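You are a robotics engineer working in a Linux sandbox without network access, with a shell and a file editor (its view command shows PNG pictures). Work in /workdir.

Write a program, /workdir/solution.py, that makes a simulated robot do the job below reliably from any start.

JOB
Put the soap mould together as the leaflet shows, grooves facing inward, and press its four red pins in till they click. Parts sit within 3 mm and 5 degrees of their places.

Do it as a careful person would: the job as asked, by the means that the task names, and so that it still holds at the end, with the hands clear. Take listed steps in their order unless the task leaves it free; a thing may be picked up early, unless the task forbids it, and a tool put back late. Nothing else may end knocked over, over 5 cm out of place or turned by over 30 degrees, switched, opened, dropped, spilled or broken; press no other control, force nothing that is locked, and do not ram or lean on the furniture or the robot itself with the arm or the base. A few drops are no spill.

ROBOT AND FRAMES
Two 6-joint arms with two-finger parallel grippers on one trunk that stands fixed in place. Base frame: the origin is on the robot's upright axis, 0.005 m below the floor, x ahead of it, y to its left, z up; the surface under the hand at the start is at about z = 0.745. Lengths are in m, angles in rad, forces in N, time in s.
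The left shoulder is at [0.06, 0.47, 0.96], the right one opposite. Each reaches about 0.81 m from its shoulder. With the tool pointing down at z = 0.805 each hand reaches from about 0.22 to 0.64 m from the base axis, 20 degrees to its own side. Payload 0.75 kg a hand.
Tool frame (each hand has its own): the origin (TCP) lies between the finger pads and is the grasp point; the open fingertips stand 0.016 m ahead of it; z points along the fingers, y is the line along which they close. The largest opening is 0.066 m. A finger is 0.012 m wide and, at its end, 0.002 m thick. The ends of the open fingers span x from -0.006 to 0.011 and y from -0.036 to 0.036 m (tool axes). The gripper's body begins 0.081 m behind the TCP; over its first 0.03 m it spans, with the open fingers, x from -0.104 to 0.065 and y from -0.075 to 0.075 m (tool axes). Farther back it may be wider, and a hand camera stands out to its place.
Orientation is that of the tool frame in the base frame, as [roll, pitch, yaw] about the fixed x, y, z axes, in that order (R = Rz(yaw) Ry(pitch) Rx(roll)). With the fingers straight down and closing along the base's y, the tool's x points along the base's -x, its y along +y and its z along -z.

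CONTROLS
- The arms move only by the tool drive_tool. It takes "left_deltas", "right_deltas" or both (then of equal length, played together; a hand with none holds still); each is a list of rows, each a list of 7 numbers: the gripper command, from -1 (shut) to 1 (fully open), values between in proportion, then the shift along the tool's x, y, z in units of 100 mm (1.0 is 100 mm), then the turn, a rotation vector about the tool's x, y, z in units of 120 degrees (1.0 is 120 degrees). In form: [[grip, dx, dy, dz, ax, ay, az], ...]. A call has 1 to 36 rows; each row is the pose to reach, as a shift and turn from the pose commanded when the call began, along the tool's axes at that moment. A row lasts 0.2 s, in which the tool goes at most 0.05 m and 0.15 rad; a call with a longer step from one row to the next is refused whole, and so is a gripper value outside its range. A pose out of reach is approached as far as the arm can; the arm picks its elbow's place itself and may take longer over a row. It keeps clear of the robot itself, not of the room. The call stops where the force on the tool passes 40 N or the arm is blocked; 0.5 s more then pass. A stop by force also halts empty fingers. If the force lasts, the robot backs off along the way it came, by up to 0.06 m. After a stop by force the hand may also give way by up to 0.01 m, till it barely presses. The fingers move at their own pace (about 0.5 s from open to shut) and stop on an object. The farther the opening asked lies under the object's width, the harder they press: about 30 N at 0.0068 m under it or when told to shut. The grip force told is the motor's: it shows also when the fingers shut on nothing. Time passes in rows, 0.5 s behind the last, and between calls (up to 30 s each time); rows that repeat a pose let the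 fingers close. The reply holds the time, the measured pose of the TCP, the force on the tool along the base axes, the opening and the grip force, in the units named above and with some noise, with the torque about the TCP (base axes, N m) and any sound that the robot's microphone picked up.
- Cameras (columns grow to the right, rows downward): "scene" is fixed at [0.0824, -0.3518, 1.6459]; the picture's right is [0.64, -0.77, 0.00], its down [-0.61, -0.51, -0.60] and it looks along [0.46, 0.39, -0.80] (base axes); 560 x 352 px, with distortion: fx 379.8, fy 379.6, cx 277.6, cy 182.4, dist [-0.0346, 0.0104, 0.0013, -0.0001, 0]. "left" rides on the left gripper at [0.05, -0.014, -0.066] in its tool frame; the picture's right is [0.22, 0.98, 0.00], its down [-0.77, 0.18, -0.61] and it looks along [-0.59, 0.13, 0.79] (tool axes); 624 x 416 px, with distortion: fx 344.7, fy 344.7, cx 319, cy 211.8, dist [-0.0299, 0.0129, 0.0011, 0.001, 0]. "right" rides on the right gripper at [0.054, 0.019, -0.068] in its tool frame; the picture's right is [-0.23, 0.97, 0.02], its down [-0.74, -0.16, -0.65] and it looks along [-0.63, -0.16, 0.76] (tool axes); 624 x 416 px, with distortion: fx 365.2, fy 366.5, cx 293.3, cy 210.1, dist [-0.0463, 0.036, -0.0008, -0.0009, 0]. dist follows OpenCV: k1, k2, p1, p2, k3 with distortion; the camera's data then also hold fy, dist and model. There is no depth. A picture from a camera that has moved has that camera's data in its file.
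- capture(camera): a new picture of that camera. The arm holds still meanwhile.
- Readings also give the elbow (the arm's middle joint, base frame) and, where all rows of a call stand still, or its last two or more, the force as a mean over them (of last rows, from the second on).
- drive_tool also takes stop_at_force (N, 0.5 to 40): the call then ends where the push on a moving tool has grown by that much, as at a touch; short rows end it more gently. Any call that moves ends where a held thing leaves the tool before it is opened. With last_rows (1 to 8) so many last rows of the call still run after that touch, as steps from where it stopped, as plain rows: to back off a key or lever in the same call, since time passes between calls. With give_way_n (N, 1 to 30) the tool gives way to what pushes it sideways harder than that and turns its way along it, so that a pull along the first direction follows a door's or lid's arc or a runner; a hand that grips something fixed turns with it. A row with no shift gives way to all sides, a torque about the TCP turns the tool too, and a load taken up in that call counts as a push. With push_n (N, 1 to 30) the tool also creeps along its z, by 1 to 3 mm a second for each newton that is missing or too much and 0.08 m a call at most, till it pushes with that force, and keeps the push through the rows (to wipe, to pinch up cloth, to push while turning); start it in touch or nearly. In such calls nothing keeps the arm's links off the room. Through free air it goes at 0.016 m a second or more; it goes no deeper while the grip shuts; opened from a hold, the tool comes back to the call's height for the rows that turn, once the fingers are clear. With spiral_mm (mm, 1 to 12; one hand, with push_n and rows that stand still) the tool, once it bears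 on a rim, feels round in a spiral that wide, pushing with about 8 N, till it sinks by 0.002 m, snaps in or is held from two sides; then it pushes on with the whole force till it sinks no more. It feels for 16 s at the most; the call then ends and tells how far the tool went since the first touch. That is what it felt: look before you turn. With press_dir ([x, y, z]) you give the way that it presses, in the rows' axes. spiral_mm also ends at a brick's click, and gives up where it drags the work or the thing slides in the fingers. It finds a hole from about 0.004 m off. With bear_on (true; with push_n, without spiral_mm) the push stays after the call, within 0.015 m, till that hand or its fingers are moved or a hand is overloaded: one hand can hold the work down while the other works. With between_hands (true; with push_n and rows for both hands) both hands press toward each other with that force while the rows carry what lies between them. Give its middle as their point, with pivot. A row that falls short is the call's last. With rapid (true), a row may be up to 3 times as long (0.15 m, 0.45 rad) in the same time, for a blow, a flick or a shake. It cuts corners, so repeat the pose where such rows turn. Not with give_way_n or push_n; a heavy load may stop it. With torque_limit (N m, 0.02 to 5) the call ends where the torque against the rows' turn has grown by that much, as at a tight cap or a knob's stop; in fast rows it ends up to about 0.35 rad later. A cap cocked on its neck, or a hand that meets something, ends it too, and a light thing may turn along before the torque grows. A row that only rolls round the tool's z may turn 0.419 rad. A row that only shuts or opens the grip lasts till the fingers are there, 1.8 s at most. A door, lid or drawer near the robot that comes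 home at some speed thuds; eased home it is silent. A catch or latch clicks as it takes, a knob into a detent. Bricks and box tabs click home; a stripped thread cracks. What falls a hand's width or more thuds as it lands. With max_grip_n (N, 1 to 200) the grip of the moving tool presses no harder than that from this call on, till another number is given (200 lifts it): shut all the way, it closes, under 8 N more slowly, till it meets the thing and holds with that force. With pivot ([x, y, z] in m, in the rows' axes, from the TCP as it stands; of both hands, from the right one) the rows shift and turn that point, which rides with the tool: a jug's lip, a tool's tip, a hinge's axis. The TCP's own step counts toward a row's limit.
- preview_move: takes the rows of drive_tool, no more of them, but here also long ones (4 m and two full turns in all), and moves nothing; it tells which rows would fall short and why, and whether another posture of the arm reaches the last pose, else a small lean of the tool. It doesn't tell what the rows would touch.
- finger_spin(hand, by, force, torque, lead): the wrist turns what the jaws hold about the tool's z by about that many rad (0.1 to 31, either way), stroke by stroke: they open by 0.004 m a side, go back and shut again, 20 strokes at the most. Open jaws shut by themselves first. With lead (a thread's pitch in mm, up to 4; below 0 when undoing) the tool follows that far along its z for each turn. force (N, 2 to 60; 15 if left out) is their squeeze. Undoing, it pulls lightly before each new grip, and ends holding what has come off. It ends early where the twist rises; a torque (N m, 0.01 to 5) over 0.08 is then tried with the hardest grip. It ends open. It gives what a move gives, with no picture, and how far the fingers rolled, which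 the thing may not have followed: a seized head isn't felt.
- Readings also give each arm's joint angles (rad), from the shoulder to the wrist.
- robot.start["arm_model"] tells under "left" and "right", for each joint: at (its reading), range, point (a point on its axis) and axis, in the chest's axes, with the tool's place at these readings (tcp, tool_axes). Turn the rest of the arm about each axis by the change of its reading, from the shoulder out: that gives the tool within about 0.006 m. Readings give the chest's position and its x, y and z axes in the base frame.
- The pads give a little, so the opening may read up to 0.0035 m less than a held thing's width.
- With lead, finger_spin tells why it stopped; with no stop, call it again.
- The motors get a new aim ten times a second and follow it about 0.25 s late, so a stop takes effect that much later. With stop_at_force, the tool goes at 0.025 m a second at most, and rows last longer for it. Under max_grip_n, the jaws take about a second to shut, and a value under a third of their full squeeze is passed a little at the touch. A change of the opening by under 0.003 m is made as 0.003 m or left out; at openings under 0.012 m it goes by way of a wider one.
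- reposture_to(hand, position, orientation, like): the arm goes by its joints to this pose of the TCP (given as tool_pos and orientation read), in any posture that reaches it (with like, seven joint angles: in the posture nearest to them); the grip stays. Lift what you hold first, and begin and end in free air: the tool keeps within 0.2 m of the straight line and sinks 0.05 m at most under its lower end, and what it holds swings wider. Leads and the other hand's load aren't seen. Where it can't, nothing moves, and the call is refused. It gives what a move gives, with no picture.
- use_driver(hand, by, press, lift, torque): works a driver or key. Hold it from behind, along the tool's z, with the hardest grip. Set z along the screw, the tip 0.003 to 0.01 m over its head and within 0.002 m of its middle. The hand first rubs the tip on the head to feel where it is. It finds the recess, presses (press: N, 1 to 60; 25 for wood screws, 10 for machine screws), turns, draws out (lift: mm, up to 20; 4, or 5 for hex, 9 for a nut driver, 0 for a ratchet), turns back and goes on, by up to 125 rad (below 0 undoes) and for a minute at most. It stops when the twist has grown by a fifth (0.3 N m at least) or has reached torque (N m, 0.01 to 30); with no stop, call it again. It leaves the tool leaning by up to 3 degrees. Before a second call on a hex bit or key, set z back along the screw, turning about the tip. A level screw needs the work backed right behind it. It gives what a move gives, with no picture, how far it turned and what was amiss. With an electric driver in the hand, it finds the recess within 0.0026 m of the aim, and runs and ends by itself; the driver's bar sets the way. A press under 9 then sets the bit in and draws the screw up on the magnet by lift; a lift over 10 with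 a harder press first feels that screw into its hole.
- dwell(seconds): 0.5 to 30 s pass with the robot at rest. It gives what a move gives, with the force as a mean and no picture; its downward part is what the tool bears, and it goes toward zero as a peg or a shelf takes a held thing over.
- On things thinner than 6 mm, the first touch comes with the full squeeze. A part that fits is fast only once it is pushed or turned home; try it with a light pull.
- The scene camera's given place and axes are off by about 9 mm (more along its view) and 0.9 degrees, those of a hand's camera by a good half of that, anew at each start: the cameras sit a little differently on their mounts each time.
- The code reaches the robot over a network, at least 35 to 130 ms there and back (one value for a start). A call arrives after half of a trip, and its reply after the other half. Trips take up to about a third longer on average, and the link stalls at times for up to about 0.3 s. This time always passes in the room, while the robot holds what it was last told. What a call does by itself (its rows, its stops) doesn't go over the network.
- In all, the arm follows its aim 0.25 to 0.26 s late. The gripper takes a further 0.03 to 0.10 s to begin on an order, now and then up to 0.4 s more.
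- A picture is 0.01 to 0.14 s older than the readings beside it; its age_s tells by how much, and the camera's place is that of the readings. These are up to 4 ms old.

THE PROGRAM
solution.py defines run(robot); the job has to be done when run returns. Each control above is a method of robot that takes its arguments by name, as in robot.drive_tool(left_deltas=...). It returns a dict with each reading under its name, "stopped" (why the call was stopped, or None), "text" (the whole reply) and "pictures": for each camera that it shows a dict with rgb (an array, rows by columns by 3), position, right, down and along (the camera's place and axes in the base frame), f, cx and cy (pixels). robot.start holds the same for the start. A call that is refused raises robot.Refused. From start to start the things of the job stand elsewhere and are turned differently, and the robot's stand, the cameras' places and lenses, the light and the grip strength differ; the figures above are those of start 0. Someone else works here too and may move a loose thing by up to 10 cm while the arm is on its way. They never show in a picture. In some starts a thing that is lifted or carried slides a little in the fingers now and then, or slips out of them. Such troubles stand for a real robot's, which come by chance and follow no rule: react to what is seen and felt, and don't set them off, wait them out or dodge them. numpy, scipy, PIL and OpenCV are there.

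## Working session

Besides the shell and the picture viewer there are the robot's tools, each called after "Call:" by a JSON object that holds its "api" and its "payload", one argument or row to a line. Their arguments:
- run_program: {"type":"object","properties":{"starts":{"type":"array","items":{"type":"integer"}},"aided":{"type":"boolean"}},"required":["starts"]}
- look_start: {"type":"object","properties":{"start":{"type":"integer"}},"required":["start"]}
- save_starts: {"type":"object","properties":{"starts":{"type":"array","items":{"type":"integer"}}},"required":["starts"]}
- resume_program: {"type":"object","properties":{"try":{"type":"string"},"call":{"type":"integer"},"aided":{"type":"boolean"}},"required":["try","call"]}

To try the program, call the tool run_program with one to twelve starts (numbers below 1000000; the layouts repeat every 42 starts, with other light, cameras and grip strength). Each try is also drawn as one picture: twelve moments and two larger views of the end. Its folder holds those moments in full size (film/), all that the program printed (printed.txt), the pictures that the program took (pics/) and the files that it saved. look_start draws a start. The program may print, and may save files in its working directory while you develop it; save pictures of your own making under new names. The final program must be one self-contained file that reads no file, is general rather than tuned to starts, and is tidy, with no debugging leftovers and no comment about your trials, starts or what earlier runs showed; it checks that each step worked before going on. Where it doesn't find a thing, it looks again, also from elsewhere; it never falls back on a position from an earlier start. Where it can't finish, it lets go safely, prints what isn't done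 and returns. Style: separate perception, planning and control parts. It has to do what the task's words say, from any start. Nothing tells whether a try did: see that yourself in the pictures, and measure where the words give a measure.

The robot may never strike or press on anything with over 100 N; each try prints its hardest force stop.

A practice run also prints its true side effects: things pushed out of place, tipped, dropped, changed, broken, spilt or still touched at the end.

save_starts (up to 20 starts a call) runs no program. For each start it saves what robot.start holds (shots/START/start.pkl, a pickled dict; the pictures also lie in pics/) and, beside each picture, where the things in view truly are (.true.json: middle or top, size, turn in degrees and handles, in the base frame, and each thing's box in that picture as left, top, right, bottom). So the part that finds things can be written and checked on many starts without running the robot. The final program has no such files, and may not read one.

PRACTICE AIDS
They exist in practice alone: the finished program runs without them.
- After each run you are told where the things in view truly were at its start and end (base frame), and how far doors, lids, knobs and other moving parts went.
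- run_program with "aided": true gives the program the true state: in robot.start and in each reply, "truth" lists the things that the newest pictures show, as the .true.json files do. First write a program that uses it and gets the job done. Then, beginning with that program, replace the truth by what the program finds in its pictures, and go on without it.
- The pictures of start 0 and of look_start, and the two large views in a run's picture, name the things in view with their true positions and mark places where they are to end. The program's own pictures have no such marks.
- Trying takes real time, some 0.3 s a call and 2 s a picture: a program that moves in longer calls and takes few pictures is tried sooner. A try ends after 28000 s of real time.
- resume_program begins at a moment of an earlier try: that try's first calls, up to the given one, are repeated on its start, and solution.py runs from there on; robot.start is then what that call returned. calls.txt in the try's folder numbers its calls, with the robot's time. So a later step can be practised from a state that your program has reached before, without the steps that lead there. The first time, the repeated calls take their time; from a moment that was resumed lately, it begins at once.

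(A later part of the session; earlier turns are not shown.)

```bash
cd /workdir && cat src/k_*.py; sed -n 258,278p src/h_*.py
```

```text
# ==================================================================================================
# The job
# ==================================================================================================

NOMINAL_TABLE = 0.745
MOST_STEPS, MOST_SETBACKS = 150, 8  # in all, and in a row
MISHAPS = Setback, ValueError, LookupError, cv2.error  # the latter from a fit with nothing to go on
SURVEYS = (((0.28, 0.02), (0.34, 0.24), (0.56, 0.22), (0.47, 0.35), (0.6, 0.44), (0.38, 0.46)),
           ((0.36, 0.08), (0.22, 0.16), (0.26, 0.38), (0.5, 0.56), (0.7, 0.5), (0.68, 0.3), (0.45, 0.2)))


class Job:
    def __init__(self, robot):
        self.driver = Driver(robot)
        self.bench = Bench(self.driver.arms, NOMINAL_TABLE)
        self.skills = Skills(self.driver, self.bench)
        self.skills.job = self  #DBG
        self.router = None
        self.agenda = [self.get_bearings, self.take_stock, self.draw_base_near]  # to do before going on
        self.reviewed = False  # whether the mould has been looked over since it was last touched

    def locate_base(self):
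        bench, views = self.bench, [self.driver.capture()]
        for arm in bench.arms:
            self.skills.go(arm, arm.rest)
        base = None if bench.setbacks else find_base(views + [self.driver.capture()], bench.table)
        for x, y in np.roll([(0.46, 0.06), (0.46, -0.06), (0.46, 0.2), (0.46, -0.2), (0.36, 0.01)],
                            -bench.setbacks, 0):
            if base is None:
                arm = bench.arms[int(y < 0)]
                base = find_base([self.skills.look(arm, np.array([x, y, bench.table]), 0.42)], bench.table)
                self.skills.go(arm, arm.rest)
        if base is None:
            raise Setback("the mould's base is not to be seen")
        bench.base = base

    def get_bearings(self):
        """Finds the base, and calibrates both arms on it."""
        bench, views = self.bench, []
        for arm in bench.arms:
            arm.set_errors(0 * arm.errors)
        self.locate_base()
        for arm in bench.arms:
            for posture in plan_calibration(bench, arm, 11):
                self.skills.go(arm, posture)
                views.append(self.driver.capture(arm))
            self.skills.go(arm, arm.rest)
        views = calibrate(bench.arms, bench.base, views)
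        if min(sum(view.arm is arm for view in views) for arm in bench.arms) < 8 - bench.setbacks:
            raise Setback("the pictures of the base disagree")
        for arm in bench.arms:
            arm.tint = find_tint([view for view in views if view.arm is arm], bench.base)
        keep("calibrated", views, bench)  #DBG
        bench.table, bench.homes["base"] = bench.base.pose[2, 3], Part("base", bench.base.pose, 1)
        bench.parts = [bench.base, find_leaflet(views + [self.driver.capture()], bench)]

    def look_at_mould(self, count=2):
        """Finds the mould anew in at least so many views, and gives them."""
        bench, views = self.bench, []
        for distance, arm in itertools.product((0.3, 0.36, 0.44), bench.arms):
            if not arm.load:
                views.append(self.skills.look(arm, bench.base.middle, distance, views))
                if len(views) >= count and find_mould(views, bench):
                    return views
        raise Setback("the mould is not to be found")

    def take_stock(self, views=()):
        """Looks over the table for the loose things, and again from elsewhere if any are lacking."""
        bench, views = self.bench, list(views)
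        for targets in SURVEYS:
            for arm, sign in zip(bench.arms, (1, -1)):
                for target in np.c_[np.multiply(targets, [1, sign]), [bench.table] * len(targets)]:
                    if not len(bench.outline) or bench.inset(target) > -0.03:
                        views.append(self.skills.look(arm, target, 0.35))
                self.skills.go(arm, arm.rest)
            keep("stock", views, bench)  #DBG
            bench.outline = find_outline(views, bench)
            bench.fence = find_fence(bench.outline)
            find_stock(views, bench)
            note("STOCK", len(bench.parts), [kind for kind in SEATS if lacking(bench, kind)])  #DBG
            sure = all(part.quality > GOOD for part in bench.loose)
            if sure and not any(lacking(bench, kind) for kind in (*SEATS, "block")):
                break

    def draw_base_near(self):
        for _ in range(3):
            if plan := plan_draw(self.bench):
                self.skills.draw_base(*plan)
                self.look_at_mould()

    def review(self):
        views = self.look_at_mould(4)
        keep("review", views, self.bench)  #DBG
        review_mould(views, self.bench)
        self.reviewed = True

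    def recover(self):
        """Gets the hands clear after a setback, and looks at things anew."""
        bench = self.bench
        self.get_clear()
        views = self.look_at_mould()
        if any(arm.load for arm in bench.arms):
            review_mould(views, bench)
        else:
            self.take_stock(views)

    def get_clear(self):
        bench = self.bench
        for arm in bench.arms:
            if arm.load and arm.opening < EMPTY_OPENING:
                bench.parts.remove(arm.load)
                arm.load = None
        for arm in bench.arms:
            if bench.clearance(*arm.balls(loaded=True)) < ELBOW_ROOM / 2:
                self.skills.rise(arm)

    def advance(self):
        """Takes the next step toward filling one of the seats whose turn it is."""
        bench, skills, self.reviewed = self.bench, self.skills, False
        kinds, indices = zip(*bench.due_seats)
        for arm in bench.arms:
            if arm.load and arm.load.kind != kinds[0]:
                return skills.put_down(arm, plan_lay_aside(bench, arm))
        for part in bench.mould[1:]:
            if not part.checked and not any(arm.load for arm in bench.arms):
                return skills.press_home(part) if part.kind == "pin" else skills.coax_home(part)
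        if kinds[0] == "pin" and not any(arm.load for arm in bench.arms) and (plan := plan_slide(bench)):
            return skills.slide(*plan)
        if not self.router or self.router.sample.kind != kinds[0]:
            self.router = Router(bench, kinds[0])
        step = self.router.next_step(indices)
        note("ROUTE", harness.rdesc(step))  #DBG
        if step.action == "pick":
            skills.pick(step.arm, step.part, step.target)
        elif step.action == "hand over":
            skills.hand_over(step.arm, step.target)
        elif step.action == "put down":
            skills.put_down(step.arm, step.target)
        else:
            Fitting(skills, step.arm, step.target).perform()

    def work(self):
        bench, fewest = self.bench, len(self.bench.open_seats)
        for _ in range(MOST_STEPS):
            if 14 - len(bench.open_seats) >= harness.STOP: return  #DBG
            if bench.setbacks >= MOST_SETBACKS or self.reviewed and not bench.open_seats:
                break
            try:
                if self.agenda:
                    self.agenda[0]()
                    self.agenda.pop(0)
                elif bench.open_seats:
                    self.advance()
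                else:
                    self.review()
                checkpoint(self, f"step{14 - len(bench.open_seats)}")  #DBG
            except MISHAPS as setback:
                if not isinstance(setback, Setback): note("CRASH", harness.traceback.format_exc())  #DBG
                print(f"Setback: {setback}.")
                note("SETBACK", setback)  #DBG
                bench.setbacks += 1
                for arm in bench.arms:
                    arm.failures += 1
                if bench.parts and self.recover not in self.agenda:
                    self.agenda.insert(0, self.recover)
                checkpoint(self, "setback")  #DBG
            if len(bench.open_seats) < fewest:
                bench.setbacks, fewest = 0, len(bench.open_seats)
        self.finish()

    def finish(self):
        """Lays down what is still held, takes the hands away and tells how the job stands."""
        bench = self.bench
        for arm in bench.arms * 3:
            with suppress(*MISHAPS):
                self.get_clear()
                if arm.load:
                    self.skills.put_down(arm, plan_lay_aside(bench, arm))
        for arm in bench.arms:
            with suppress(*MISHAPS):
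                self.skills.go(arm, arm.rest)
        undone = [kind for kind, _ in bench.open_seats]
        undone += [part.kind for part in bench.parts if part.checked and not bench.sits(part)]
        for kind in SEATS:
            if kind in undone:
                print(f"Not done: {undone.count(kind)} of the {kind}s are not in place.")
        if not undone:
            print("The mould is put together and its pins are pressed home.")
        note("FINISH", undone)  #DBG


def run(robot):
    Job(robot).work()
def plan_coax(bench, wall):
    """The arm, its pose and opening, the part and the step of the push that is likeliest to help."""
    pushes = list(helpful_pushes(bench, wall))
    merits = [push[0] + 0.4 * wall.pushes * bench.dice.random() for push in pushes]
    for k in np.argsort(merits)[::-1]:
        _, part, spots, way, distance = pushes[k]
        step = apply(turn("z", yaw_of(part.pose)), way) * (distance + min(0.8 + 0.3 * wall.pushes, 2)) * MM
        note(" COAX", np.array(merits), part.kind, np.array(way), distance)  #DBG
        if plan := plan_push(bench, part, apply(part.pose, np.multiply(spots, MM * part.scale)), step):
            return *plan, part, step
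    raise Setback("the short wall is stuck")


def meeting_poses(bench, part):
    """Poses between the arms at which a part may change hands."""
    angles = grid(np.arange(0, 360, 30), (-90, -45, 0, 45, 90), np.arange(0, 360, 45)) * DEG
    angles = angles[(np.abs(angles[:, 1]) < 1) | (angles[:, 2] == 0)]
    attitudes = turn("z", angles[:, 0]) @ turn("y", angles[:, 1]) @ turn("x", angles[:, 2])
    places = shift(*grid([0.38], (-0.07, 0.07), [bench.table + 0.17]).T)
    return (places[:, None] @ attitudes @ shift(z=-part.size[2] / 2)).reshape(-1, 4, 4)
```

```bash
cd /workdir && cat tools/n.sh; ls runs | tail -13; W=170 tools/n.sh 036_start26 1170 1215; echo; W=170 tools/n.sh 036_start29 395 412; echo;  W=170 tools/n.sh 036_start31 655 672
```

```text
#!/bin/bash
# n.sh run from to [pattern]
awk -v a=$2 -v b=$3 '$1>=a && $1<=b' runs/$1/notes.txt | grep -E "${4:- AT |CAUGHT|THROUGH|feel|SETBACK|press|TEXT}" | sed -E 's/^ *([0-9]+) +[0-9.]+ +/\1 /; s/([0-9]\.[0-9]{2})[0-9]/\1/g' | cut -c1-${W:-170}
035_start96
036_start20
036_start21
036_start22
036_start23
036_start24
036_start25
036_start26
036_start27
036_start28
036_start29
036_start30
036_start31
1177 AT 37.93 [-0.4 -2.1 37.7 -0.1 -2.4 38.2] push 0.06 
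1181 AT 37.93 [-0.3 1.4 25.4 0.1 0.3 29.9] push -0.38 
1188 AT 37.93 [0.8 1.0 9.4 1.0 -0.3 14.3] push -2.65 
1197 AT 37.93 [1.4 0.8 0.5 1.6 -1.3 -0.3] push -1.85 
1197 CAUGHT short divider 2 36.90 [1.0 0.0] [1.0 1.0]
1199 SETBACK the right arm cannot reach that far
1210 SETBACK the short divider cannot be made out in the right hand

408 SETBACK the left hand finds no place to look from

668 SETBACK the long divider does not sit in its place
```

```bash
cd /workdir && W=190 tools/n.sh 036_start26 1120 1290 'ROUTE|SETBACK|grip|CAUGHT|THROUGH|costs'; echo; W=190 tools/n.sh 036_start26 1186 1212 . ; echo; W=190 tools/n.sh 036_start29 370 440 'ROUTE|SETBACK|grip|CAUGHT|THROUGH|costs|STOCK'; echo;  W=190 tools/n.sh 036_start31 600 720 'ROUTE|SETBACK|grip|CAUGHT|THROUGH|costs|STOCK| AT |seated|SEAT'
```

```text
1152 THROUGH long divider 1 36.90 [0.0 0.0] attempt 0
1164 costs [8.0 9.5 13.6 2.0 8.0 9.5 13.6 1.9 8.0 9.5 13.6 2.0 8.0 9.5 13.6 1.9]
1164 ROUTE 1.9 short divider pick R x-42 z17 t-15d at [570.0 -397.1]
1171 grip 1.80 3.08 22.60
1172 costs [15.6 17.1 11.2 0.5 8.0 9.5 13.6 2.1 8.0 9.5 13.6 2.0 8.0 9.5 13.6 2.1]
1172 ROUTE 11.2 short divider fit R 2
1197 CAUGHT short divider 2 36.90 [1.0 0.0] [1.0 1.0]
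1199 SETBACK the right arm cannot reach that far
1204 costs [18.2 20.6 14.9 3.1 10.7 11.4 15.4 3.2 10.7 11.4 15.4 3.1 10.7 11.4 15.4 3.2]
1204 ROUTE 14.9 short divider hand over R x35 z19 t-63d flat
1210 SETBACK the short divider cannot be made out in the right hand
1214 costs [21.6 23.9 18.8 9.0 10.0 11.7 15.9 4.9 10.0 11.7 15.9 4.8 9.9 11.7 15.9 4.9]
1214 ROUTE 18.8 short divider hand over R x0 z19 t90u flat
1223 grip 37.50 37.93 23.00
1225 costs [12.1 13.0 10.7 6.9 11.8 11.4 17.3 2.8 11.8 11.4 17.3 2.8 11.9 11.5 17.3 2.9]
1225 ROUTE 10.7 short divider hand over L x-42 z24 t-27d
1235 grip 1.80 3.08 23.20
1237 costs [6.7 10.0 1.9 0.1 10.8 13.2 15.9 3.2 10.8 13.5 15.9 3.2 10.8 13.8 15.9 3.2]
1237 ROUTE 1.9 short divider fit R 2
1264 CAUGHT short divider 2 36.90 [1.0 0.0] [1.0 1.0]

1186 guide 5.00 [0.3 1.3 9.5 0.6 0.6 14.7] -2.65
1188 load 0.65 0.65 [-0.5 -0.1 0.3 2.4 -2.3 -1.9] 1.80
1188 mould [-0.1 0.3 -0.3] [-0.1 0.0 -0.1 -0.3] [-0.1 -0.3 -0.1 0.1] [0.0 -0.0 0.0 -0.0] [-0.0 -0.4 -0.0 -0.2]
1188 AT 37.93 [0.8 1.0 9.4 1.0 -0.3 14.3] push -2.65 
1188 shift [-0.4 -0.4 -2.2] [-0.1 -0.2 -0.1 0.1 -0.1 0.0]
1189 guide 2.20 [-0.2 -0.8 3.1 0.1 -1.7 8.7] -3.60
1189 shift [1.1 -0.8 -2.9] [-0.2 0.2 0.1 -0.1 0.1 -0.1]
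1190 guide 2.20 [-0.3 -0.5 1.1 -0.0 -1.7 6.5] -3.04
1190 shift [0.3 1.0 -4.5] [-0.3 -0.0 0.8 -0.1 0.1 0.0]
1191 guide 2.20 [0.6 -0.4 1.6 0.8 -1.5 6.6] 0.01
1191 shift [0.1 0.2 -0.4] [-1.7 1.0 0.6 -0.0 0.0 0.0]
1192 guide 2.20 [0.6 -0.3 1.6 0.8 -1.3 6.6] -0.65
1192 shift [0.5 -0.3 -0.6] [-1.7 0.6 0.6 -0.0 0.0 -0.0]
1193 guide 2.20 [0.7 -0.1 1.6 0.9 -1.2 6.6] -0.51
1193 shift [-0.3 0.2 0.2] [-1.9 0.4 0.6 0.0 0.0 0.0]
1194 guide 2.20 [0.7 -0.1 1.6 0.9 -1.2 6.6] 0.39
1194 shift [-0.5 -1.4 -1.0] [-1.4 0.6 -0.3 -0.0 0.0 -0.1]
1195 guide -2.80 [0.8 0.3 -4.1 1.1 -1.1 0.6] -1.85
1197 load 0.66 0.66 [0.0 0.1 -0.5 0.5 -33.1 -2.0] 2.10
1197 mould [-0.1 0.2 -0.2] [-0.1 0.0 -0.1 -0.3] [-0.0 -0.4 -0.0 0.1] [0.0 0.0 0.0 -0.0] [-0.0 -0.3 -0.0 -0.2]
1197 AT 37.93 [1.4 0.8 0.5 1.6 -1.3 -0.3] push -1.85 
1197 CAUGHT short divider 2 36.90 [1.0 0.0] [1.0 1.0]
1197 shift [-4.2 5.2 6.1] [-0.2 -0.0 -0.0 0.1 -0.1 0.7]
1198 guide 5.00 [0.1 -2.9 3.8 0.3 -3.0 4.2] -0.95
1198 shift [-1.6 1.4 -5.8] [0.2 -0.2 0.7 -0.2 0.3 0.1]
1199 guide 5.00 [-0.6 -0.7 3.9 -0.4 -0.7 3.8] 0.03
1199 SETBACK the right arm cannot reach that far
1199 CHECKPOINT setback
1204 base 0.38 [544.5 -21.4 745.9]
1204 mould 0.64 [541.8 -2.2 729.3] -93.06
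1204 seated pin 3 [0.0 -4.0 -4.0 -4.0 -4.0 -4.0 -4.0 -4.0]
1204 seated pin 1 [31.9 28.0 13.4 -4.0 -4.0 -4.0 -4.0 -4.0]
1204 seated pin 2 [62.5 58.5 57.2 51.7 15.1 14.6 12.3 3.7]
1204 PLACED pin 2 True [-0.3 -0.1 0.8 -0.4 -0.0 0.8]
1204 seated long divider 1 [34.9 31.0 7.3 0.7 2.9]
1204 PLACED long divider 1 True [-0.4 -0.6 0.2 -0.4 0.2 0.1 -0.4 -0.0 0.2]
1204 seated long divider 0 [42.3 38.4 5.1 4.7 8.0]
1204 PLACED long divider 0 True [-1.1 0.2 0.3 -1.1 0.3 -0.4 -1.0 0.5 -0.0]
1204 seated pin 0 [68.6 64.3 64.1 28.5 26.6 7.0 6.7 6.9]
1204 PLACED pin 0 True [-0.1 0.7 0.9 0.1 0.4 0.9]
1204 seated short wall 0 [17.4 13.4 -4.0 9.5 12.4 -1.4 -3.8 0.4 1.6 -4.0 -4.0 -3.8 4.7 13.3 -4.0 6.2 16.3]
1204 seated short wall 1 [53.2 49.3 25.1 41.9 48.4 22.9 13.4 21.9 23.1 41.1 13.5 34.3 36.7 47.7 25.7 43.0 48.8]
1204 PLACED short wall 1 True [0.1 0.8 2.3 0.1 1.1 2.0 0.2 -0.3 2.1]
1204 seated long wall 1 [58.6 54.5 54.2 54.6 54.6]
1204 PLACED long wall 1 True [0.4 0.1 0.7 0.4 -0.2 1.1 0.3 -0.5 0.9]
1204 seated long wall 0 [76.3 72.2 71.4 71.8 71.3]
1204 PLACED long wall 0 True [-0.1 0.2 0.7 -0.1 -0.6 0.1 -0.0 -0.2 0.4]
1204 seated short divider 0 [2.3 -1.7 1.1 -1.0 -1.3 -1.0 -0.1 -0.4 -1.6 -1.3]
1204 seated short divider 1 [3.1 -0.9 0.4 -1.8 -0.1 0.6 -1.4 -0.1 0.4 0.7]
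1204 seated short divider 2 [2.8 -1.2 -0.1 -1.1 -0.5 5.3 0.8 -1.0 4.2 2.7]
1204 seated short divider 3 [13.6 9.6 8.4 7.4 4.6 3.3 5.5 6.2 10.7 -2.3]
1204 CHECKPOINT step10
1204 costs [18.2 20.6 14.9 3.1 10.7 11.4 15.4 3.2 10.7 11.4 15.4 3.1 10.7 11.4 15.4 3.2]
1204 ROUTE 14.9 short divider hand over R x35 z19 t-63d flat
1205 watcher 0.49 0.91 [-130.8 118.6 57.4]
1208 load 0.27 0.47 [-0.3 0.1 -0.1 8.2 -12.4 5.3] 1.80
1208 slide [10.8 5.7 20.5 28.7 23.1 6.0 12.9] 2.93
1210 load 0.24 0.24 [0.4 0.2 -0.3 -19.4 2.3 5.0] 1.80
1210 SETBACK the short divider cannot be made out in the right hand
1210 CHECKPOINT setback

405 grip 32.40 32.72 33.10
408 costs [5.7 6.1 5.5 6.1 5.8 5.9 5.6 5.9 3.3 2.2 2.1 2.2 0.6 5.2 0.6 1.1]
408 ROUTE 0.6 pin pick L h58 a40d at [249.1 37.5]
408 SETBACK the left hand finds no place to look from
438 STOCK 17 ['pin']

609 costs [3.3 1.9 3.1 1.6]
609 ROUTE 3.3 long divider pick R x-56 z23 t-41d at [483.1 -149.2]
618 grip 2.40 3.02 27.40
619 costs [0.9 0.8 3.1 1.6]
619 ROUTE 0.9 long divider fit R 0
623 AT 37.21 [-1.7 -4.0 40.1 -2.2 -3.5 42.1] push -0.99 
627 AT 37.21 [-1.0 2.2 24.4 -1.5 0.9 29.3] push -0.73 
633 AT 37.21 [0.6 -0.6 4.2 0.2 -0.4 9.8] push -0.04 
638 AT 37.21 [-0.4 0.1 -2.0 -0.9 0.9 5.1] push 0.73 
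641 AT 37.21 [-0.7 0.1 -4.3 -1.1 0.9 3.1] push 0.31 
652 AT 37.21 [-0.3 0.1 -7.9 -0.6 1.0 -3.0] push 0.15 
652 THROUGH long divider 0 36.90 [0.0 0.0] attempt 0
668 seated long divider 0 [42.0 38.7 24.4 16.6 13.5]
668 SETBACK the long divider does not sit in its place
698 seated pin 2 [69.8 65.8 64.6 53.8 14.3 10.9 2.6 2.3]
698 seated pin 0 [68.0 63.9 63.7 25.0 12.8 4.8 3.5 3.1]
698 seated pin 3 [69.8 65.8 67.3 64.9 20.8 13.5 10.9 7.1]
698 seated pin 1 [63.2 58.5 56.1 18.4 6.4 6.6 -0.1 2.5]
698 seated short wall 0 [59.8 55.8 15.3 51.2 54.9 6.6 5.2 5.8 10.7 34.9 5.3 28.4 37.6 55.4 14.4 46.2 55.7]
698 seated long wall 0 [73.3 69.4 69.5 69.3 69.3]
698 seated short wall 1 [53.9 49.9 15.7 37.6 49.7 18.4 7.6 12.2 15.9 49.0 12.9 14.3 49.1 50.0 14.9 40.7 49.9]
698 seated long wall 1 [66.8 62.7 62.7 62.8 63.0]
698 seated long divider 0 [35.7 31.7 14.4 7.5 7.7]
698 seated long divider 1 [2.2 -1.8 -1.6 -2.1 -0.2]
698 STOCK 18 []
698 costs [1.6]
698 ROUTE 1.6 long divider pick R x-56 z16 t-27d at [479.1 -121.2]
707 grip 2.40 3.02 27.40
708 costs [0.1]
708 ROUTE 0.1 long divider fit R 1
712 AT 37.21 [-2.8 -2.4 40.1 -3.1 0.3 43.1] push -0.93 
716 AT 37.21 [-0.5 2.3 25.1 -0.7 2.0 29.0] push -0.06 
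```

```bash
cd /workdir && cat src/f_*.py src/g_*.py
```

```text
# ==================================================================================================
# Perception: keeping track of the loose parts, the mould and the hands' loads
# ==================================================================================================

POOR, FAIR, GOOD = 0.3, 0.36, 0.45  # qualities of a fit


def hold_basis(tool, part):
    """Turns twists about the fingertips, along the tool's axes, into twists of a held part."""
    axes, lever = tool[:3, :3], part.pose[:3, 3] - apply(tool, [0, 0, 0.01])
    return np.block([[axes, np.cross(axes.T, lever).T], [np.zeros((3, 3)), axes]])


def hold_spread(tool, part, looseness=1.0):
    """How unsure a held part's pose is: mostly along the pads, and a little by the arm's readings."""
    basis = hold_basis(tool, part) * looseness * [0.003, 0.0005, 0.003, 0.02, 0.06, 0.012]
    return basis @ basis.T + spread(0.3 * MM, 0.0015)


def pad_twists(tool, part, along, deep, pitch):
    """Twists of a part between the pads: all combinations of some steps along x and z and round y."""
    return grid(along, [0], deep, [0], pitch, [0]) @ hold_basis(tool, part).T


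def slide_along(views, bench, part, covariance):
    """Moves a bar to where it fits best along its length, which its long edges alone don't tell."""
    pose, finds = part.pose, []
    twists = np.outer(span(0.009, 0.001), np.r_[pose[:3, 0], 0, 0, 0])
    for slide in span(0.045, 0.015):
        part.pose = pose @ shift(slide)
        quality = try_pose(views, [part], bench.parts, covariance, twists)
        finds.append((quality - abs(slide) - 0.04 * bool(slide), part.pose))
    part.pose = max(finds, key=lambda find: find[0])[1]
    note("  slide", np.array([q for q, _ in finds]) * 100, length(part.pose[:3, 3] - pose[:3, 3]) / MM)  #DBG


def find_load(views, bench, arm, carried=False):
    """Searches for how the load lies between the fingers, first where it was, then ever more widely."""
    part, tool = arm.load, arm.tool()

    def attempt(x, z, pitch):
        part.pose = tool @ shift(x, 0, z + 0.01) @ turn("y", pitch) @ shift(z=-0.01) @ arm.hold
        twists = pad_twists(tool, part, span(0.007, 0.001), span(0.007, 0.001), span(0.09, 0.01))
        return try_pose(views, [part], bench.parts, hold_spread(tool, part), twists), part.pose

    quality, pose = try_pose(views, [part], bench.parts, hold_spread(tool, part)), part.pose
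    first = quality  #DBG
    slips = grid(span(0.024 * carried, 0.012), span(0.012 * carried, 0.012), span(0.48, 0.16))
    for slip in slips[np.argsort(length(slips * [1, 1, 0.06]))]:
        if quality > GOOD and slip[:2 if part.kind == "pin" else 3].any():  # a pin's head fits at any slant
            continue
        found = attempt(*slip)
        if found[0] > (max(quality, POOR) + 0.06 if slip.any() else quality + 0.04):
            quality, pose = found
    note(" load", first, quality, offset(inverse(tool) @ pose @ inverse(arm.hold), np.eye(4)) * 1e3, arm.opening / MM)  #DBG
    if quality > POOR:
        part.pose = pose
        if carried and part.kind != "pin":
            slide_along(views, bench, part, hold_spread(tool, part))
        arm.hold = inverse(tool) @ part.pose
    part.pose = tool @ arm.hold
    return quality > POOR


def follow(views, bench, parts, reach=0.008):
    """Looks for some resting parts near where they were; leaves them there if the fit is poor."""
    before = parts[0].pose
    lean = slot_lean(parts[0]) * (len(parts) == 1)
    along, across, yaw = span(reach, reach / 6), span(reach, reach / 8), span(6 * reach, reach)
    twists = sliding_twists(before, along, across, yaw, lean)
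    quality = try_pose(views, parts, bench.parts, part_spread(parts[0]), twists)
    note("  follow", parts[0].kind, len(parts), quality, offset(parts[0].pose, before) * 1e3)  #DBG
    if quality < POOR:
        move_together(parts, before)
    return quality > POOR


def belied(views, bench, parts):
    """Whether some parts should show well in the views, but don't."""
    found, expected = Fit(trace_all(views, parts, bench.parts, 4), None).evidence(width=2.0)
    return expected > 40 and found < POOR * expected


def track_part(views, bench, part):
    """Fits a loose part and its neighbours anew; tells whether it is still about where it was."""
    others, before = [other for other in bench.loose if other is not part], part.middle
    for holder in others:
        if holder.kind == "holder" and part.gap_to(holder) < -0.002:
            follow(views, bench, [part] + [other for other in others if other.gap_to(holder) < -0.002])
    for other in others:
        if part.gap_to(other) < 0.04:
            follow(views, bench, [other], 0.003)
    found = follow(views, bench, [part])
    if found and part.kind != "pin":
        slide_along(views, bench, part, part_spread(part))
    keep("part", views, part, bench.parts)  #DBG
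    return found and length(part.middle - before) < 0.02


def find_seated(views, bench, part, least=FAIR):
    """Tells whether a part is at its seat, and finds how it lies there: maybe some way up, or askew."""
    if part.kind == "pin":
        ways = shift(z=np.arange(0, 0.05, 0.008))
    else:
        first, second = grid(*[[0] + [height * MM for height, _ in GATES[part.kind]]] * 2).T
        ways = shift(z=(first + second) / 2) @ turn("y", (first - second) / part.size[0])
    twists = grid(span(0.003, 0.001), span(0.003, 0.001), span(0.004, 0.001), [0], [0], [0])
    views, before, finds = closest_views(views, part, 4) or views, part.pose, []
    covariance = flat_spread(1 * MM, 0.01, 2 * MM, 0.015)
    for part.pose in (before, *bench.seat_pose(part.kind, part.seat) @ ways):
        quality = try_pose(views, [part], bench.parts, covariance, twists)
        finds.append((quality - 0.04 * bool(finds), part.pose))
    quality, part.pose = max(finds, key=lambda find: find[0])
    note("  seated", part.kind, part.seat, np.array([q for q, _ in finds]) * 100)  #DBG
    if quality < least * (0.58 if part.kind == "long divider" else 1):  # white on white
        part.pose = before
        return False
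    fit(views, bench.parts, [([part], covariance)], [other for other in bench.mould if other is not part])
    return True


def review_mould(views, bench):
    """Checks the parts in the mould, and looks for any more in the seats whose turn it is."""
    for part in bench.mould[:0:-1]:
        if find_seated(views, bench, part):
            bench.judge(part)
        elif not part.checked or bench.is_free(part) and belied(views, bench, [part]):
            bench.parts.remove(part)
    for kind, index in bench.open_seats:
        part = Part(kind, bench.seat_pose(kind, index), bench.base.scale, index)
        vacant = all((other.kind, other.seat) != (kind, index) for other in bench.parts)
        if vacant and (kind, index) in bench.due_seats and find_seated(views, bench, part, GOOD):
            doubles = [other for other in bench.parts if other.kind == kind and part.gap_to(other) < 0]
            if all(other in bench.loose for other in doubles):
                bench.parts = [other for other in bench.parts if other not in doubles] + [part]
                bench.judge(part)


def find_mould(views, bench):
    """Finds the mould anew, wherever it may have been moved; tells whether that worked."""
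    mould, rough, finds = bench.mould, find_base(views, bench.table), []
    for pose in [bench.base.pose] + ([rough.pose] if rough else []):
        move_together(mould, pose)
        twists = sliding_twists(pose, span(0.016, 0.002), span(0.016, 0.002), span(0.07, 0.01))
        finds.append((try_pose(views, mould, bench.parts, flat_spread(0.004, 0.02), twists), bench.base.pose))
    quality, pose = max(finds, key=lambda find: find[0])
    move_together(mould, pose)
    note("mould", quality, pose[:3, 3] / MM, yaw_of(pose) / DEG)  #DBG
    return quality > POOR


def catch_up(views, bench, wall):
    """Follows an unpinned wall if it fits clearly better a little way off; gives how unsure its pose is."""
    before, slide = wall.pose, np.r_[wall.pose[:3, 0], 0, 0, 0] * MM
    play = flat_spread(0.3 * MM, 0.003) + np.outer(slide, slide)
    twists = sliding_twists(before, span(0.004, 0.001), span(0.003, 0.0005), span(0.024, 0.004))
    staying, wall.pose = try_pose(views, [wall], bench.parts, play), before
    if try_pose(views, [wall], bench.parts, play, twists) < staying + 0.07:
        wall.pose = before
    if belied(views, bench, [wall]):
        follow(views, bench, [wall])
    return play


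def track_mould(views, bench, arm=None):
    """Fits the mould as a whole, then part by part together with an arm's load."""
    mould, pinned = bench.mould, sum(part.kind == "pin" and part.checked for part in bench.mould) > 1
    before = bench.base.pose  #DBG
    for part in mould[1:]:
        if pinned and part.checked:
            part.pose = bench.seat_pose(part.kind, part.seat)
    if belied(views, bench, mould) and not follow(views, bench, mould):
        raise Setback("the mould is not where it was")
    fit(views, bench.parts, [(mould, flat_spread(0.4 * MM, 0.002))])
    groups = [([arm.load], hold_spread(arm.tool(), arm.load, 0.3))] if arm else []
    for part in mould[1:]:
        if not part.checked:
            groups.append(([part], spread(0.001, 0.01)))
        elif pinned or part.kind == "pin":
            groups.append(([part], flat_spread(0.15 * MM, 0.0015)))
        else:
            groups.append(([part], catch_up(views, bench, part)))
    fit(views, bench.parts, groups, [bench.base])
    note("  mould", offset(bench.base.pose, before)[[0, 1, 5]] * 1e3, *[bench.misses(p)[:2, :2] / MM for p in mould if "wall" in p.kind])  #DBG
    if arm:
        arm.hold = inverse(arm.tool()) @ arm.load.pose
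# ==================================================================================================
# Planning: ways through free air, and places to look from
# ==================================================================================================

ELBOW_ROOM = 0.025  # kept from everything in free air
JOINT_PACE = np.array([1.6, 1.6, 1.3, 1.0, 1.0, 1.0])  # relative time that a radian takes


def travel(start, goal):
    return length((goal - start) * JOINT_PACE)


def gap_between(first, second):
    """The gap between two sets of balls, or between each pair of many."""
    (a, a_radii), (b, b_radii) = first, second
    squares = (a * a).sum(-1)[..., :, None] + (b * b).sum(-1)[..., None, :] - 2 * a @ b.swapaxes(-1, -2)
    return (np.sqrt(np.abs(squares)) - a_radii[:, None] - b_radii).min((-1, -2))


def rooms(bench, arm, joints):
    """In each posture, the room to the things, over the table, to the arm's post and the other arm."""
    centres, radii = balls = arm.balls(joints, loaded=True)
    shoulder = arm.mount[:3, 3]
    aloft = (centres[..., 2] - radii).min(-1) - bench.table - WALL_HEIGHT * MM  # over things unknown
    off_post = (box_distance(centres, shoulder * [1, 1, 0], shoulder) - radii).min(-1) - POST_RADIUS
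    apart = gap_between(balls, bench.other(arm).balls(loaded=True))
    return np.stack([bench.clearance(*balls), aloft, off_post, apart], -1)


def joint_path(corners, step):
    legs = [np.linspace(a, b, int(travel(a, b) / step) + 2)[1:] for a, b in zip(corners, corners[1:])]
    return np.vstack([corners[0], *legs])


def plan_transit(bench, arm, goal):
    """Postures by way of which the arm gets to the goal without touching anything, or None."""
    start, lift = arm.joints, np.array([0, -1, 0, 0, 0, 0])
    ends, vias = rooms(bench, arm, np.array([start, goal])), [[]]
    for amount in (0.08, 0.16, 0.3, 0.5):
        first, last = start + amount * lift, goal + amount * lift
        vias += [[first], [last], [(first + last) / 2], [first, last]]
        for waist in (start[0], goal[0], 0):
            vias.append([first, np.r_[waist, REST[1:3], (start + goal)[3:] / 2], last])
    scatter = np.random.default_rng(0).normal(size=(40, 6)) * [0.3, 0.3, 0.3, 0.6, 0.4, 0.6]
    vias += [[start + 0.1 * lift, (start + goal) / 2 + 0.3 * lift + s, goal + 0.1 * lift] for s in scatter]
    tools = arm.tool(np.array([start, goal]))
    backward, inward, upward = tools @ shift(z=-0.07), shift(-0.05, 0, 0.05) @ tools, shift(z=0.07) @ tools
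    exits = arm.solve(np.array([backward, inward, upward]))
    vias += [[first, last] for first in (start, *exits[:, 0]) for last in (*exits[:, 1], goal)]
    vias += [[first, REST + 1.5 * s, last] for first, last in exits[:2] for s in scatter]
    ways = [np.array([start, *(np.clip(q, JOINT_LOW, JOINT_HIGH) for q in via), goal]) for via in vias]
    for way in sorted(ways, key=lambda way: travel(way[:-1], way[1:]).sum()):
        path = joint_path(way, 0.06)
        needed = (ends[:, None] + 0.06 * travel(way[[0, -1], None], path)[..., None]).min(0)
        if (rooms(bench, arm, path) > np.minimum(needed, ELBOW_ROOM) - 0.003).all():
            return way
    return None


def plan_retreat(bench, arm):
    """The pose to which an open hand draws back from the other hand's load."""
    angle, distance = grid(np.arange(-45, 46, 15) * DEG, (0.05, 0.07, 0.09, 0.11)).T
    goals, halfway = (arm.tool() @ shift(far * np.sin(angle), 0, -far * np.cos(angle))
                      for far in (distance, distance / 3))
    other, postures = bench.other(arm), arm.solve(goals)
    free = np.minimum(rooms(bench, arm, postures).min(1), ELBOW_ROOM)
    free += np.minimum(gap_between(arm.balls(arm.solve(halfway)), other.balls()), 0.01)
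    merit = free + np.minimum(joint_margin(postures), 0.05) - 0.01 * np.abs(angle) - 0.05 * distance
    return goals[merit.argmax()]


def viewpoints(arm, target, distances, slants):
    """Postures from which the camera has the target in the part of its picture that is free."""
    bearings = [(distance, slant, azimuth) for distance in distances for slant in np.multiply(slants, DEG)
                for azimuth in np.linspace(0, 2 * np.pi, int(24 * np.sin(slant)) + 1, endpoint=False)]
    distance, slant, azimuth = np.array(bearings).T[..., None]
    cameras = (shift(*target) @ turn("z", azimuth) @ turn("y", slant + np.pi) @ shift(z=-distance)
               @ turn("z", np.arange(0, 360, 20) * DEG) @ turn("x", -0.25))
    joints = arm.solve(cameras.reshape(-1, 4, 4) @ inverse(arm.eye))
    return joints[joint_margin(joints) > 0.1]


def first_free(bench, arm, postures, others=()):
    """The first of these postures that has room, also when the other arm takes some other postures."""
    other, blocked = bench.other(arm), []
    for batch in np.array_split(postures, len(postures) // 40 + 1):
        x, y, _ = arm.tool(batch)[:, :3, 3].T
        free = (rooms(bench, arm, batch).min(1) > 1.2 * ELBOW_ROOM) & (x < 0.72) & (np.abs(y) < 0.6)
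        for joints in others:
            free &= gap_between(arm.balls(batch), other.balls(joints, loaded=True)) > ELBOW_ROOM
        for posture in batch[free]:
            if all(travel(posture, each) > 0.8 for each in blocked):
                if not other.load or plan_transit(bench, arm, posture) is not None:
                    return posture
                blocked.append(posture)
    raise Setback(f"the {arm.side} hand finds no place to look from")


def plan_look(bench, arm, target, distance, earlier=()):
    """A handy posture to look down on a target, from another direction than the earlier views."""
    postures = viewpoints(arm, target, (distance, 1.3 * distance), (0, 12, 24, 36, 48))
    sight = arm.camera(postures)[:, :3, 3] - target
    cost = 0.3 * travel(arm.joints, postures) - 3 * unit(sight)[:, 2] + 2 * length(sight) / distance
    for view in earlier:
        cost += 4 * np.maximum(0.55 - length(unit(sight) - unit(view.pose[:3, 3] - target)), 0)
    return first_free(bench, arm, postures[np.argsort(cost + 2 * bench.whim(len(cost)))])


def levers(points, pivot):
    """How each point moves (3 x 6) with a twist about the pivot."""
    return np.array([np.c_[np.eye(3), np.cross(point - pivot, np.eye(3))] for point in points])


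def plan_watch(bench, arm, others, part=None):
    """A posture from which to measure best where a part is; by default, the other hand's load.

    The other arm will take the given postures; the first of them is the one that matters most.
    """
    holder, lens = bench.other(arm), View(arm.picture, [arm], arm)
    part = part or Part(holder.load.kind, holder.tool(others[0]) @ holder.hold, holder.load.scale)
    scene = [other for other in bench.resting if other is not part]
    rows = part.shape.outline(np.array([1.0, 0, 1]))
    rows = rows[np.linspace(0, len(rows) - 1, 36).astype(int)]
    points, tangents = apply(part.pose, rows[:, :3] * part.scale), rows[:, 3:6] @ part.pose[:3, :3].T
    postures = viewpoints(arm, part.middle, (0.15, 0.19, 0.24, 0.3, 0.38), (15, 30, 42, 54, 64, 73))
    cameras = arm.camera(postures)
    local, rays = apply(inverse(cameras), points), cameras[:, None, :3, 3] - points
    pixels, directions, distances = lens.pixels(local), unit(rays), length(rays)
    shows = np.all([lens.shows(pixels + step) for step in grid((-12, 12), (-12, 12))], 0)
    for centre, radius in zip(*holder.balls(others[0])):
        along = np.clip((directions * (centre - points)).sum(-1), 0, distances)
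        shows &= length(points + along[..., None] * directions - centre) > 1.15 * radius
    for k, point in enumerate(points):
        shows[:, k] &= cast_rays(point, directions[:, k], scene)[0] > distances[:, k]
    normals = np.cross(tangents, directions) * (shows / (0.002 * distances))[..., None]
    slopes = np.einsum("nka,kai->nki", normals, levers(points, part.pose[:3, 3]))
    prior = hold_spread(holder.tool(others[0]), part)
    covariance = np.linalg.inv(slopes.swapaxes(1, 2) @ slopes + np.linalg.inv(prior))
    marks = levers(apply(part.pose, part.marks[:-1]), part.pose[:3, 3]) * [[1], [1], [0.6]]
    variance = np.einsum("mai,nij,maj->nm", marks, covariance, marks, optimize=True)
    sight = directions.mean(1)
    grazing = np.maximum(0.5 - np.abs(sight @ part.pose[:3, 1]), 0) * (part.kind != "pin")
    grazing += 1.5 * np.maximum(0.42 - sight[:, 2], 0)  # against the room's edges
    grazing += 3 * np.maximum(0.62 - sight[:, 2], 0) * (part.kind == "long divider")  # white on white
    cost = np.sqrt(variance.max(1)) / MM + grazing - 0.4 * shows.mean(1)
    cost += 0.025 * travel(arm.joints, postures)
    posture = first_free(bench, arm, postures[np.argsort(cost + 2 * bench.whim(len(cost)))], others)
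    k = np.argmin(length(postures - posture)); note(" watcher", np.sqrt(variance[k].max()) / MM, shows[k].mean(), rays[k].mean(0) @ part.pose[:3, :3] / MM)  #DBG
    return posture


def plan_calibration(bench, arm, count):
    """Postures that show the base and together tell most about the arm's errors, in a handy order."""
    middle = bench.base.middle
    postures = viewpoints(arm, middle, (0.2, 0.27, 0.36), (0, 15, 30, 45))
    centres, radii = arm.balls(postures)
    safe = (centres[..., 2] - radii).min(1) > bench.table + 0.11
    safe &= (apply(inverse(bench.base.pose), centres)[..., 1] + radii).max(1) < 0.1
    postures = postures[safe & (np.abs(postures[:, 3]) < 1.6)]
    postures = postures[rooms(bench, arm, postures).min(1) > 0.05]
    errors, cameras = arm.errors, arm.camera(postures)
    changed = [motion @ cameras for motion in (*shift(*0.03 * np.eye(3)), turn("z", 0.03))]
    changed.append(frame(cameras[:, :3, :3], middle + 1.03 * (cameras[:, :3, 3] - middle)))
    for change in np.diag(ERROR_SPREAD):
        arm.set_errors(errors + change)
        changed.append(arm.camera(postures))
    arm.set_errors(errors)
    slopes = [offset(poses, cameras) / np.repeat(CAMERA_SLACK, 3) for poses in changed]
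    gains = np.einsum("ink,jnk,n->nij", slopes, slopes, 0.25 / length(cameras[:, :3, 3] - middle))
    known, chosen = np.eye(len(slopes)), []
    for _ in range(count):
        worth = np.linalg.slogdet(known + gains)[1]
        worth[chosen] = -np.inf
        chosen.append(worth.argmax())
        known += gains[chosen[-1]]
    chosen.sort(key=lambda k: postures[k, 5])
    trip = [postures[chosen.pop(0)]]
    while chosen:
        trip.append(postures[chosen.pop(travel(trip[-1], postures[chosen]).argmin())])
    return trip
```

```bash
cd /workdir && W=190 tools/n.sh 036_start31 652 669 . ; W=190 tools/n.sh 036_start31 698 698 'PLACED'; grep -n "def judge" -A32 src/c_*.py; grep -n "def sits" -B12 -A10 src/c_*.py; echo; W=190 tools/n.sh 036_start29 385 450 'ROUTE|SETBACK|grip|slide|STOCK|costs'
```

```text
652 load 0.50 0.50 [0.1 0.1 0.3 3.0 -1.4 -0.7] 2.40
652 mould [0.1 -0.0 -0.0] [0.0 -0.2 0.0 -0.2] [-0.0 -0.2 -0.0 -0.1] [-0.1 -0.5 -0.1 0.1] [0.1 -0.1 0.1 -0.1]
652 AT 37.21 [-0.3 0.1 -7.9 -0.6 1.0 -3.0] push 0.15 
652 THROUGH long divider 0 36.90 [0.0 0.0] attempt 0
652 shift [0.2 1.3 -2.4] [-0.6 -0.2 0.1 0.1 0.2 0.0]
653 guide -0.10 [0.3 0.1 24.6 0.2 0.7 30.1] 0.51
653 shift [1.0 -1.1 -5.2] [-0.3 0.1 0.0 -0.0 -0.0 -0.4]
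654 guide -0.10 [-0.1 -0.1 19.5 -0.2 0.8 25.0] 0.06
654 shift [0.5 -0.1 -4.4] [0.0 -0.1 -0.0 0.0 0.0 -0.2]
655 guide -0.10 [0.3 -0.4 13.6 0.2 0.4 19.6] -0.29
655 shift [-0.2 0.2 -5.2] [-0.4 -0.2 0.0 -0.1 -0.0 -0.4]
656 guide -0.10 [0.8 -0.7 7.2 0.7 0.3 13.4] 0.32
656 shift [3.4 1.3 -1.2] [-0.4 -0.0 0.0 0.1 0.1 -0.3]
657 guide -0.10 [-0.3 -0.5 2.7 -0.4 1.5 9.5] 1.05
657 shift [1.1 0.4 -3.2] [-0.1 -0.1 -0.1 0.1 0.2 0.0]
658 guide -0.10 [-0.7 -0.4 -0.3 -0.8 1.8 6.7] 1.74
658 shift [0.0 0.1 -3.6] [-0.0 -0.1 0.0 0.0 0.2 -0.2]
659 guide -0.10 [-0.9 -0.0 -2.4 -1.0 1.7 4.5] 3.06
659 shift [0.7 0.0 -1.6] [0.1 -0.1 -0.0 0.0 0.2 -0.3]
660 guide -0.10 [-1.2 -0.5 -5.4 -1.3 1.6 1.8] 2.98
660 shift [-1.8 -1.2 -0.5] [0.0 -0.2 -0.0 -0.1 0.1 -0.3]
661 guide -0.10 [-1.1 -0.6 -5.7 -1.2 1.8 1.3] 1.07
661 shift [-0.4 -0.3 -2.2] [-0.7 -0.8 0.2 -0.1 0.1 -0.1]
662 guide -0.10 [-1.2 -0.8 -5.5 -1.3 1.9 1.2] 3.10
662 shift [-0.4 -0.3 -1.7] [-0.7 -0.7 0.1 -0.1 0.1 0.0]
663 guide -0.10 [-1.4 -0.5 -4.6 -1.5 1.9 1.0] 6.66
668 seated long divider 0 [42.0 38.7 24.4 16.6 13.5]
668 mould [0.1 0.3 1.1] [-0.1 -0.1 -0.1 -0.0] [-0.0 -0.3 -0.0 -0.1] [0.0 -0.5 0.0 0.1] [0.0 -0.1 0.0 -0.1]
668 PLACED long divider 0 False [-4.5 0.2 0.1 -4.5 -1.1 3.3 -5.0 -0.3 1.7]
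668 SETBACK the long divider does not sit in its place
668 CHECKPOINT setback
698 PLACED pin 2 True [0.0 1.0 0.1 0.2 -0.2 0.1]
698 PLACED pin 0 True [0.3 0.2 0.5 0.2 0.3 0.5]
698 PLACED pin 3 True [0.3 -0.4 1.2 0.5 -0.1 1.2]
698 PLACED pin 1 True [-0.1 0.6 -0.7 -0.2 1.0 -0.7]
698 PLACED short wall 0 True [0.5 0.1 0.1 0.5 -0.5 0.9 0.3 -0.3 0.5]
698 PLACED long wall 0 True [-0.0 -0.4 0.4 -0.0 0.0 -0.1 0.0 -0.3 0.1]
698 PLACED short wall 1 True [0.0 -0.5 0.3 0.0 -0.7 -0.3 0.1 -0.6 0.0]
698 PLACED long wall 1 True [-0.4 0.0 0.2 -0.4 0.2 0.0 -0.3 -0.1 0.1]
698 PLACED long divider 0 True [-1.1 0.6 0.0 -1.1 1.2 -0.5 -1.0 0.9 -0.2]
331:    def judge(self, part):
332-        """Counts a part that has been measured in its seat as done, as yet to be pushed, or as loose."""
333-        note("PLACED", part.kind, part.seat, self.sits(part), self.misses(part) / MM)  #DBG
334-        if part.kind == "pin":
335-            *aside, height = self.misses(part)[0] / MM
336-            stays = length(aside) < 5
337-            part.checked = stays and height < (2.5 if part.checked else 1.0)
338-        else:
339-            part.checked = self.sits(part) or not self.is_free(part)
340-            lodged = (np.abs(self.misses(part)) < np.array([14, 6, LAP + 7]) * MM).all()
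341-            stays = part.checked or lodged and part.kind == "short wall"
342-        part.seat = part.seat if stays else None
343-
344-    def crossings(self, kind, index, gate):
345-        """Where a seat meets the parts at one of its gates: the points as they should be and as they are."""
346-        seat, (height, mate_kind), pairs = self.seat_pose(kind, index), gate, []
347-        if mate_kind == "base":
348-            reach = np.abs(SEATS[kind][index][:3, 0]) @ LINER / 2
349-            return np.array([apply(seat, grid((-reach, reach), [0], [height]) * MM * self.base.scale)] * 2)
350-        for mate in self.mould[1:]:
351-            home = self.seat_pose(mate.kind, mate.seat)
352-            along, across, up = apply(inverse(home) @ seat, [0, 0, height * MM * mate.scale])
353-            if mate.kind == mate_kind and (kind != "pin" or abs(across) < 0.01):
354-                pairs.append([apply(pose, [along, 0, up]) for pose in (home, mate.pose)])
355-        return np.swapaxes(pairs, 0, 1)
356-
357-    def berth(self, kind, index, gate):
358-        """A seat's pose, moved with the parts that it meets at one of its gates."""
359-        points = self.crossings(kind, index, gate)[..., :2]
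360-        (proper, actual), lines = points.mean(1), (points[:, -1] - points[:, 0]) @ [1, 1j]
361-        motion = shift(*actual) @ turn("z", np.angle(lines[1] * lines[0].conj())) @ shift(*-proper)
362-        return motion @ self.seat_pose(kind, index)
363-
307-    def insets(self, part, poses):
308-        """How far a part would lie inside the table's outline in each of some poses."""
309-        return np.array([min(map(self.inset, marks)) for marks in apply(poses, part.marks)])
310-
311-    def seat_pose(self, kind, index):
312-        local = SEATS[kind][index]
313-        return self.base.pose @ frame(local[:3, :3], local[:3, 3] * self.base.scale)
314-
315-    def misses(self, part):
316-        """How far a seated part's marks are off their places, along the seat's axes."""
317-        return apply(inverse(self.seat_pose(part.kind, part.seat)) @ part.pose, part.marks) - part.marks
318-
319:    def sits(self, part):
320-        """Whether a seated part is near enough its place; all but bare long walls are held in it if down."""
321-        bare = part.kind == "long wall" and self.is_free(part)
322-        limits = (5, 5, 2.4) if not bare else (2.2, 3.6, 2.4) if part.checked else (1.6, 2.6, 2.4)
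323-        misses = self.misses(part) / MM
324-        return (np.c_[np.abs(misses[:, :2]), misses[:, 2]] < limits).all()
325-
326-    def is_free(self, part):
327-        """Whether a seated part could be taken out again."""
328-        covered = any(mate == part.kind for other in self.mould[1:] for _, mate in GATES[other.kind])
329-        return not covered and part.kind != "pin"

397 block slide [0.0 3.3 2.5] 5.35 [30.0 20.0 0.0]
399 slide [29.2 34.9 39.8 52.5 40.5 34.7 30.9] 0.26
402 slide [37.7 41.3 45.0 55.0 44.3 39.0 32.8] 0.36
405 grip 32.40 32.72 33.10
408 costs [5.7 6.1 5.5 6.1 5.8 5.9 5.6 5.9 3.3 2.2 2.1 2.2 0.6 5.2 0.6 1.1]
408 ROUTE 0.6 pin pick L h58 a40d at [249.1 37.5]
408 SETBACK the left hand finds no place to look from
438 STOCK 17 ['pin']
```

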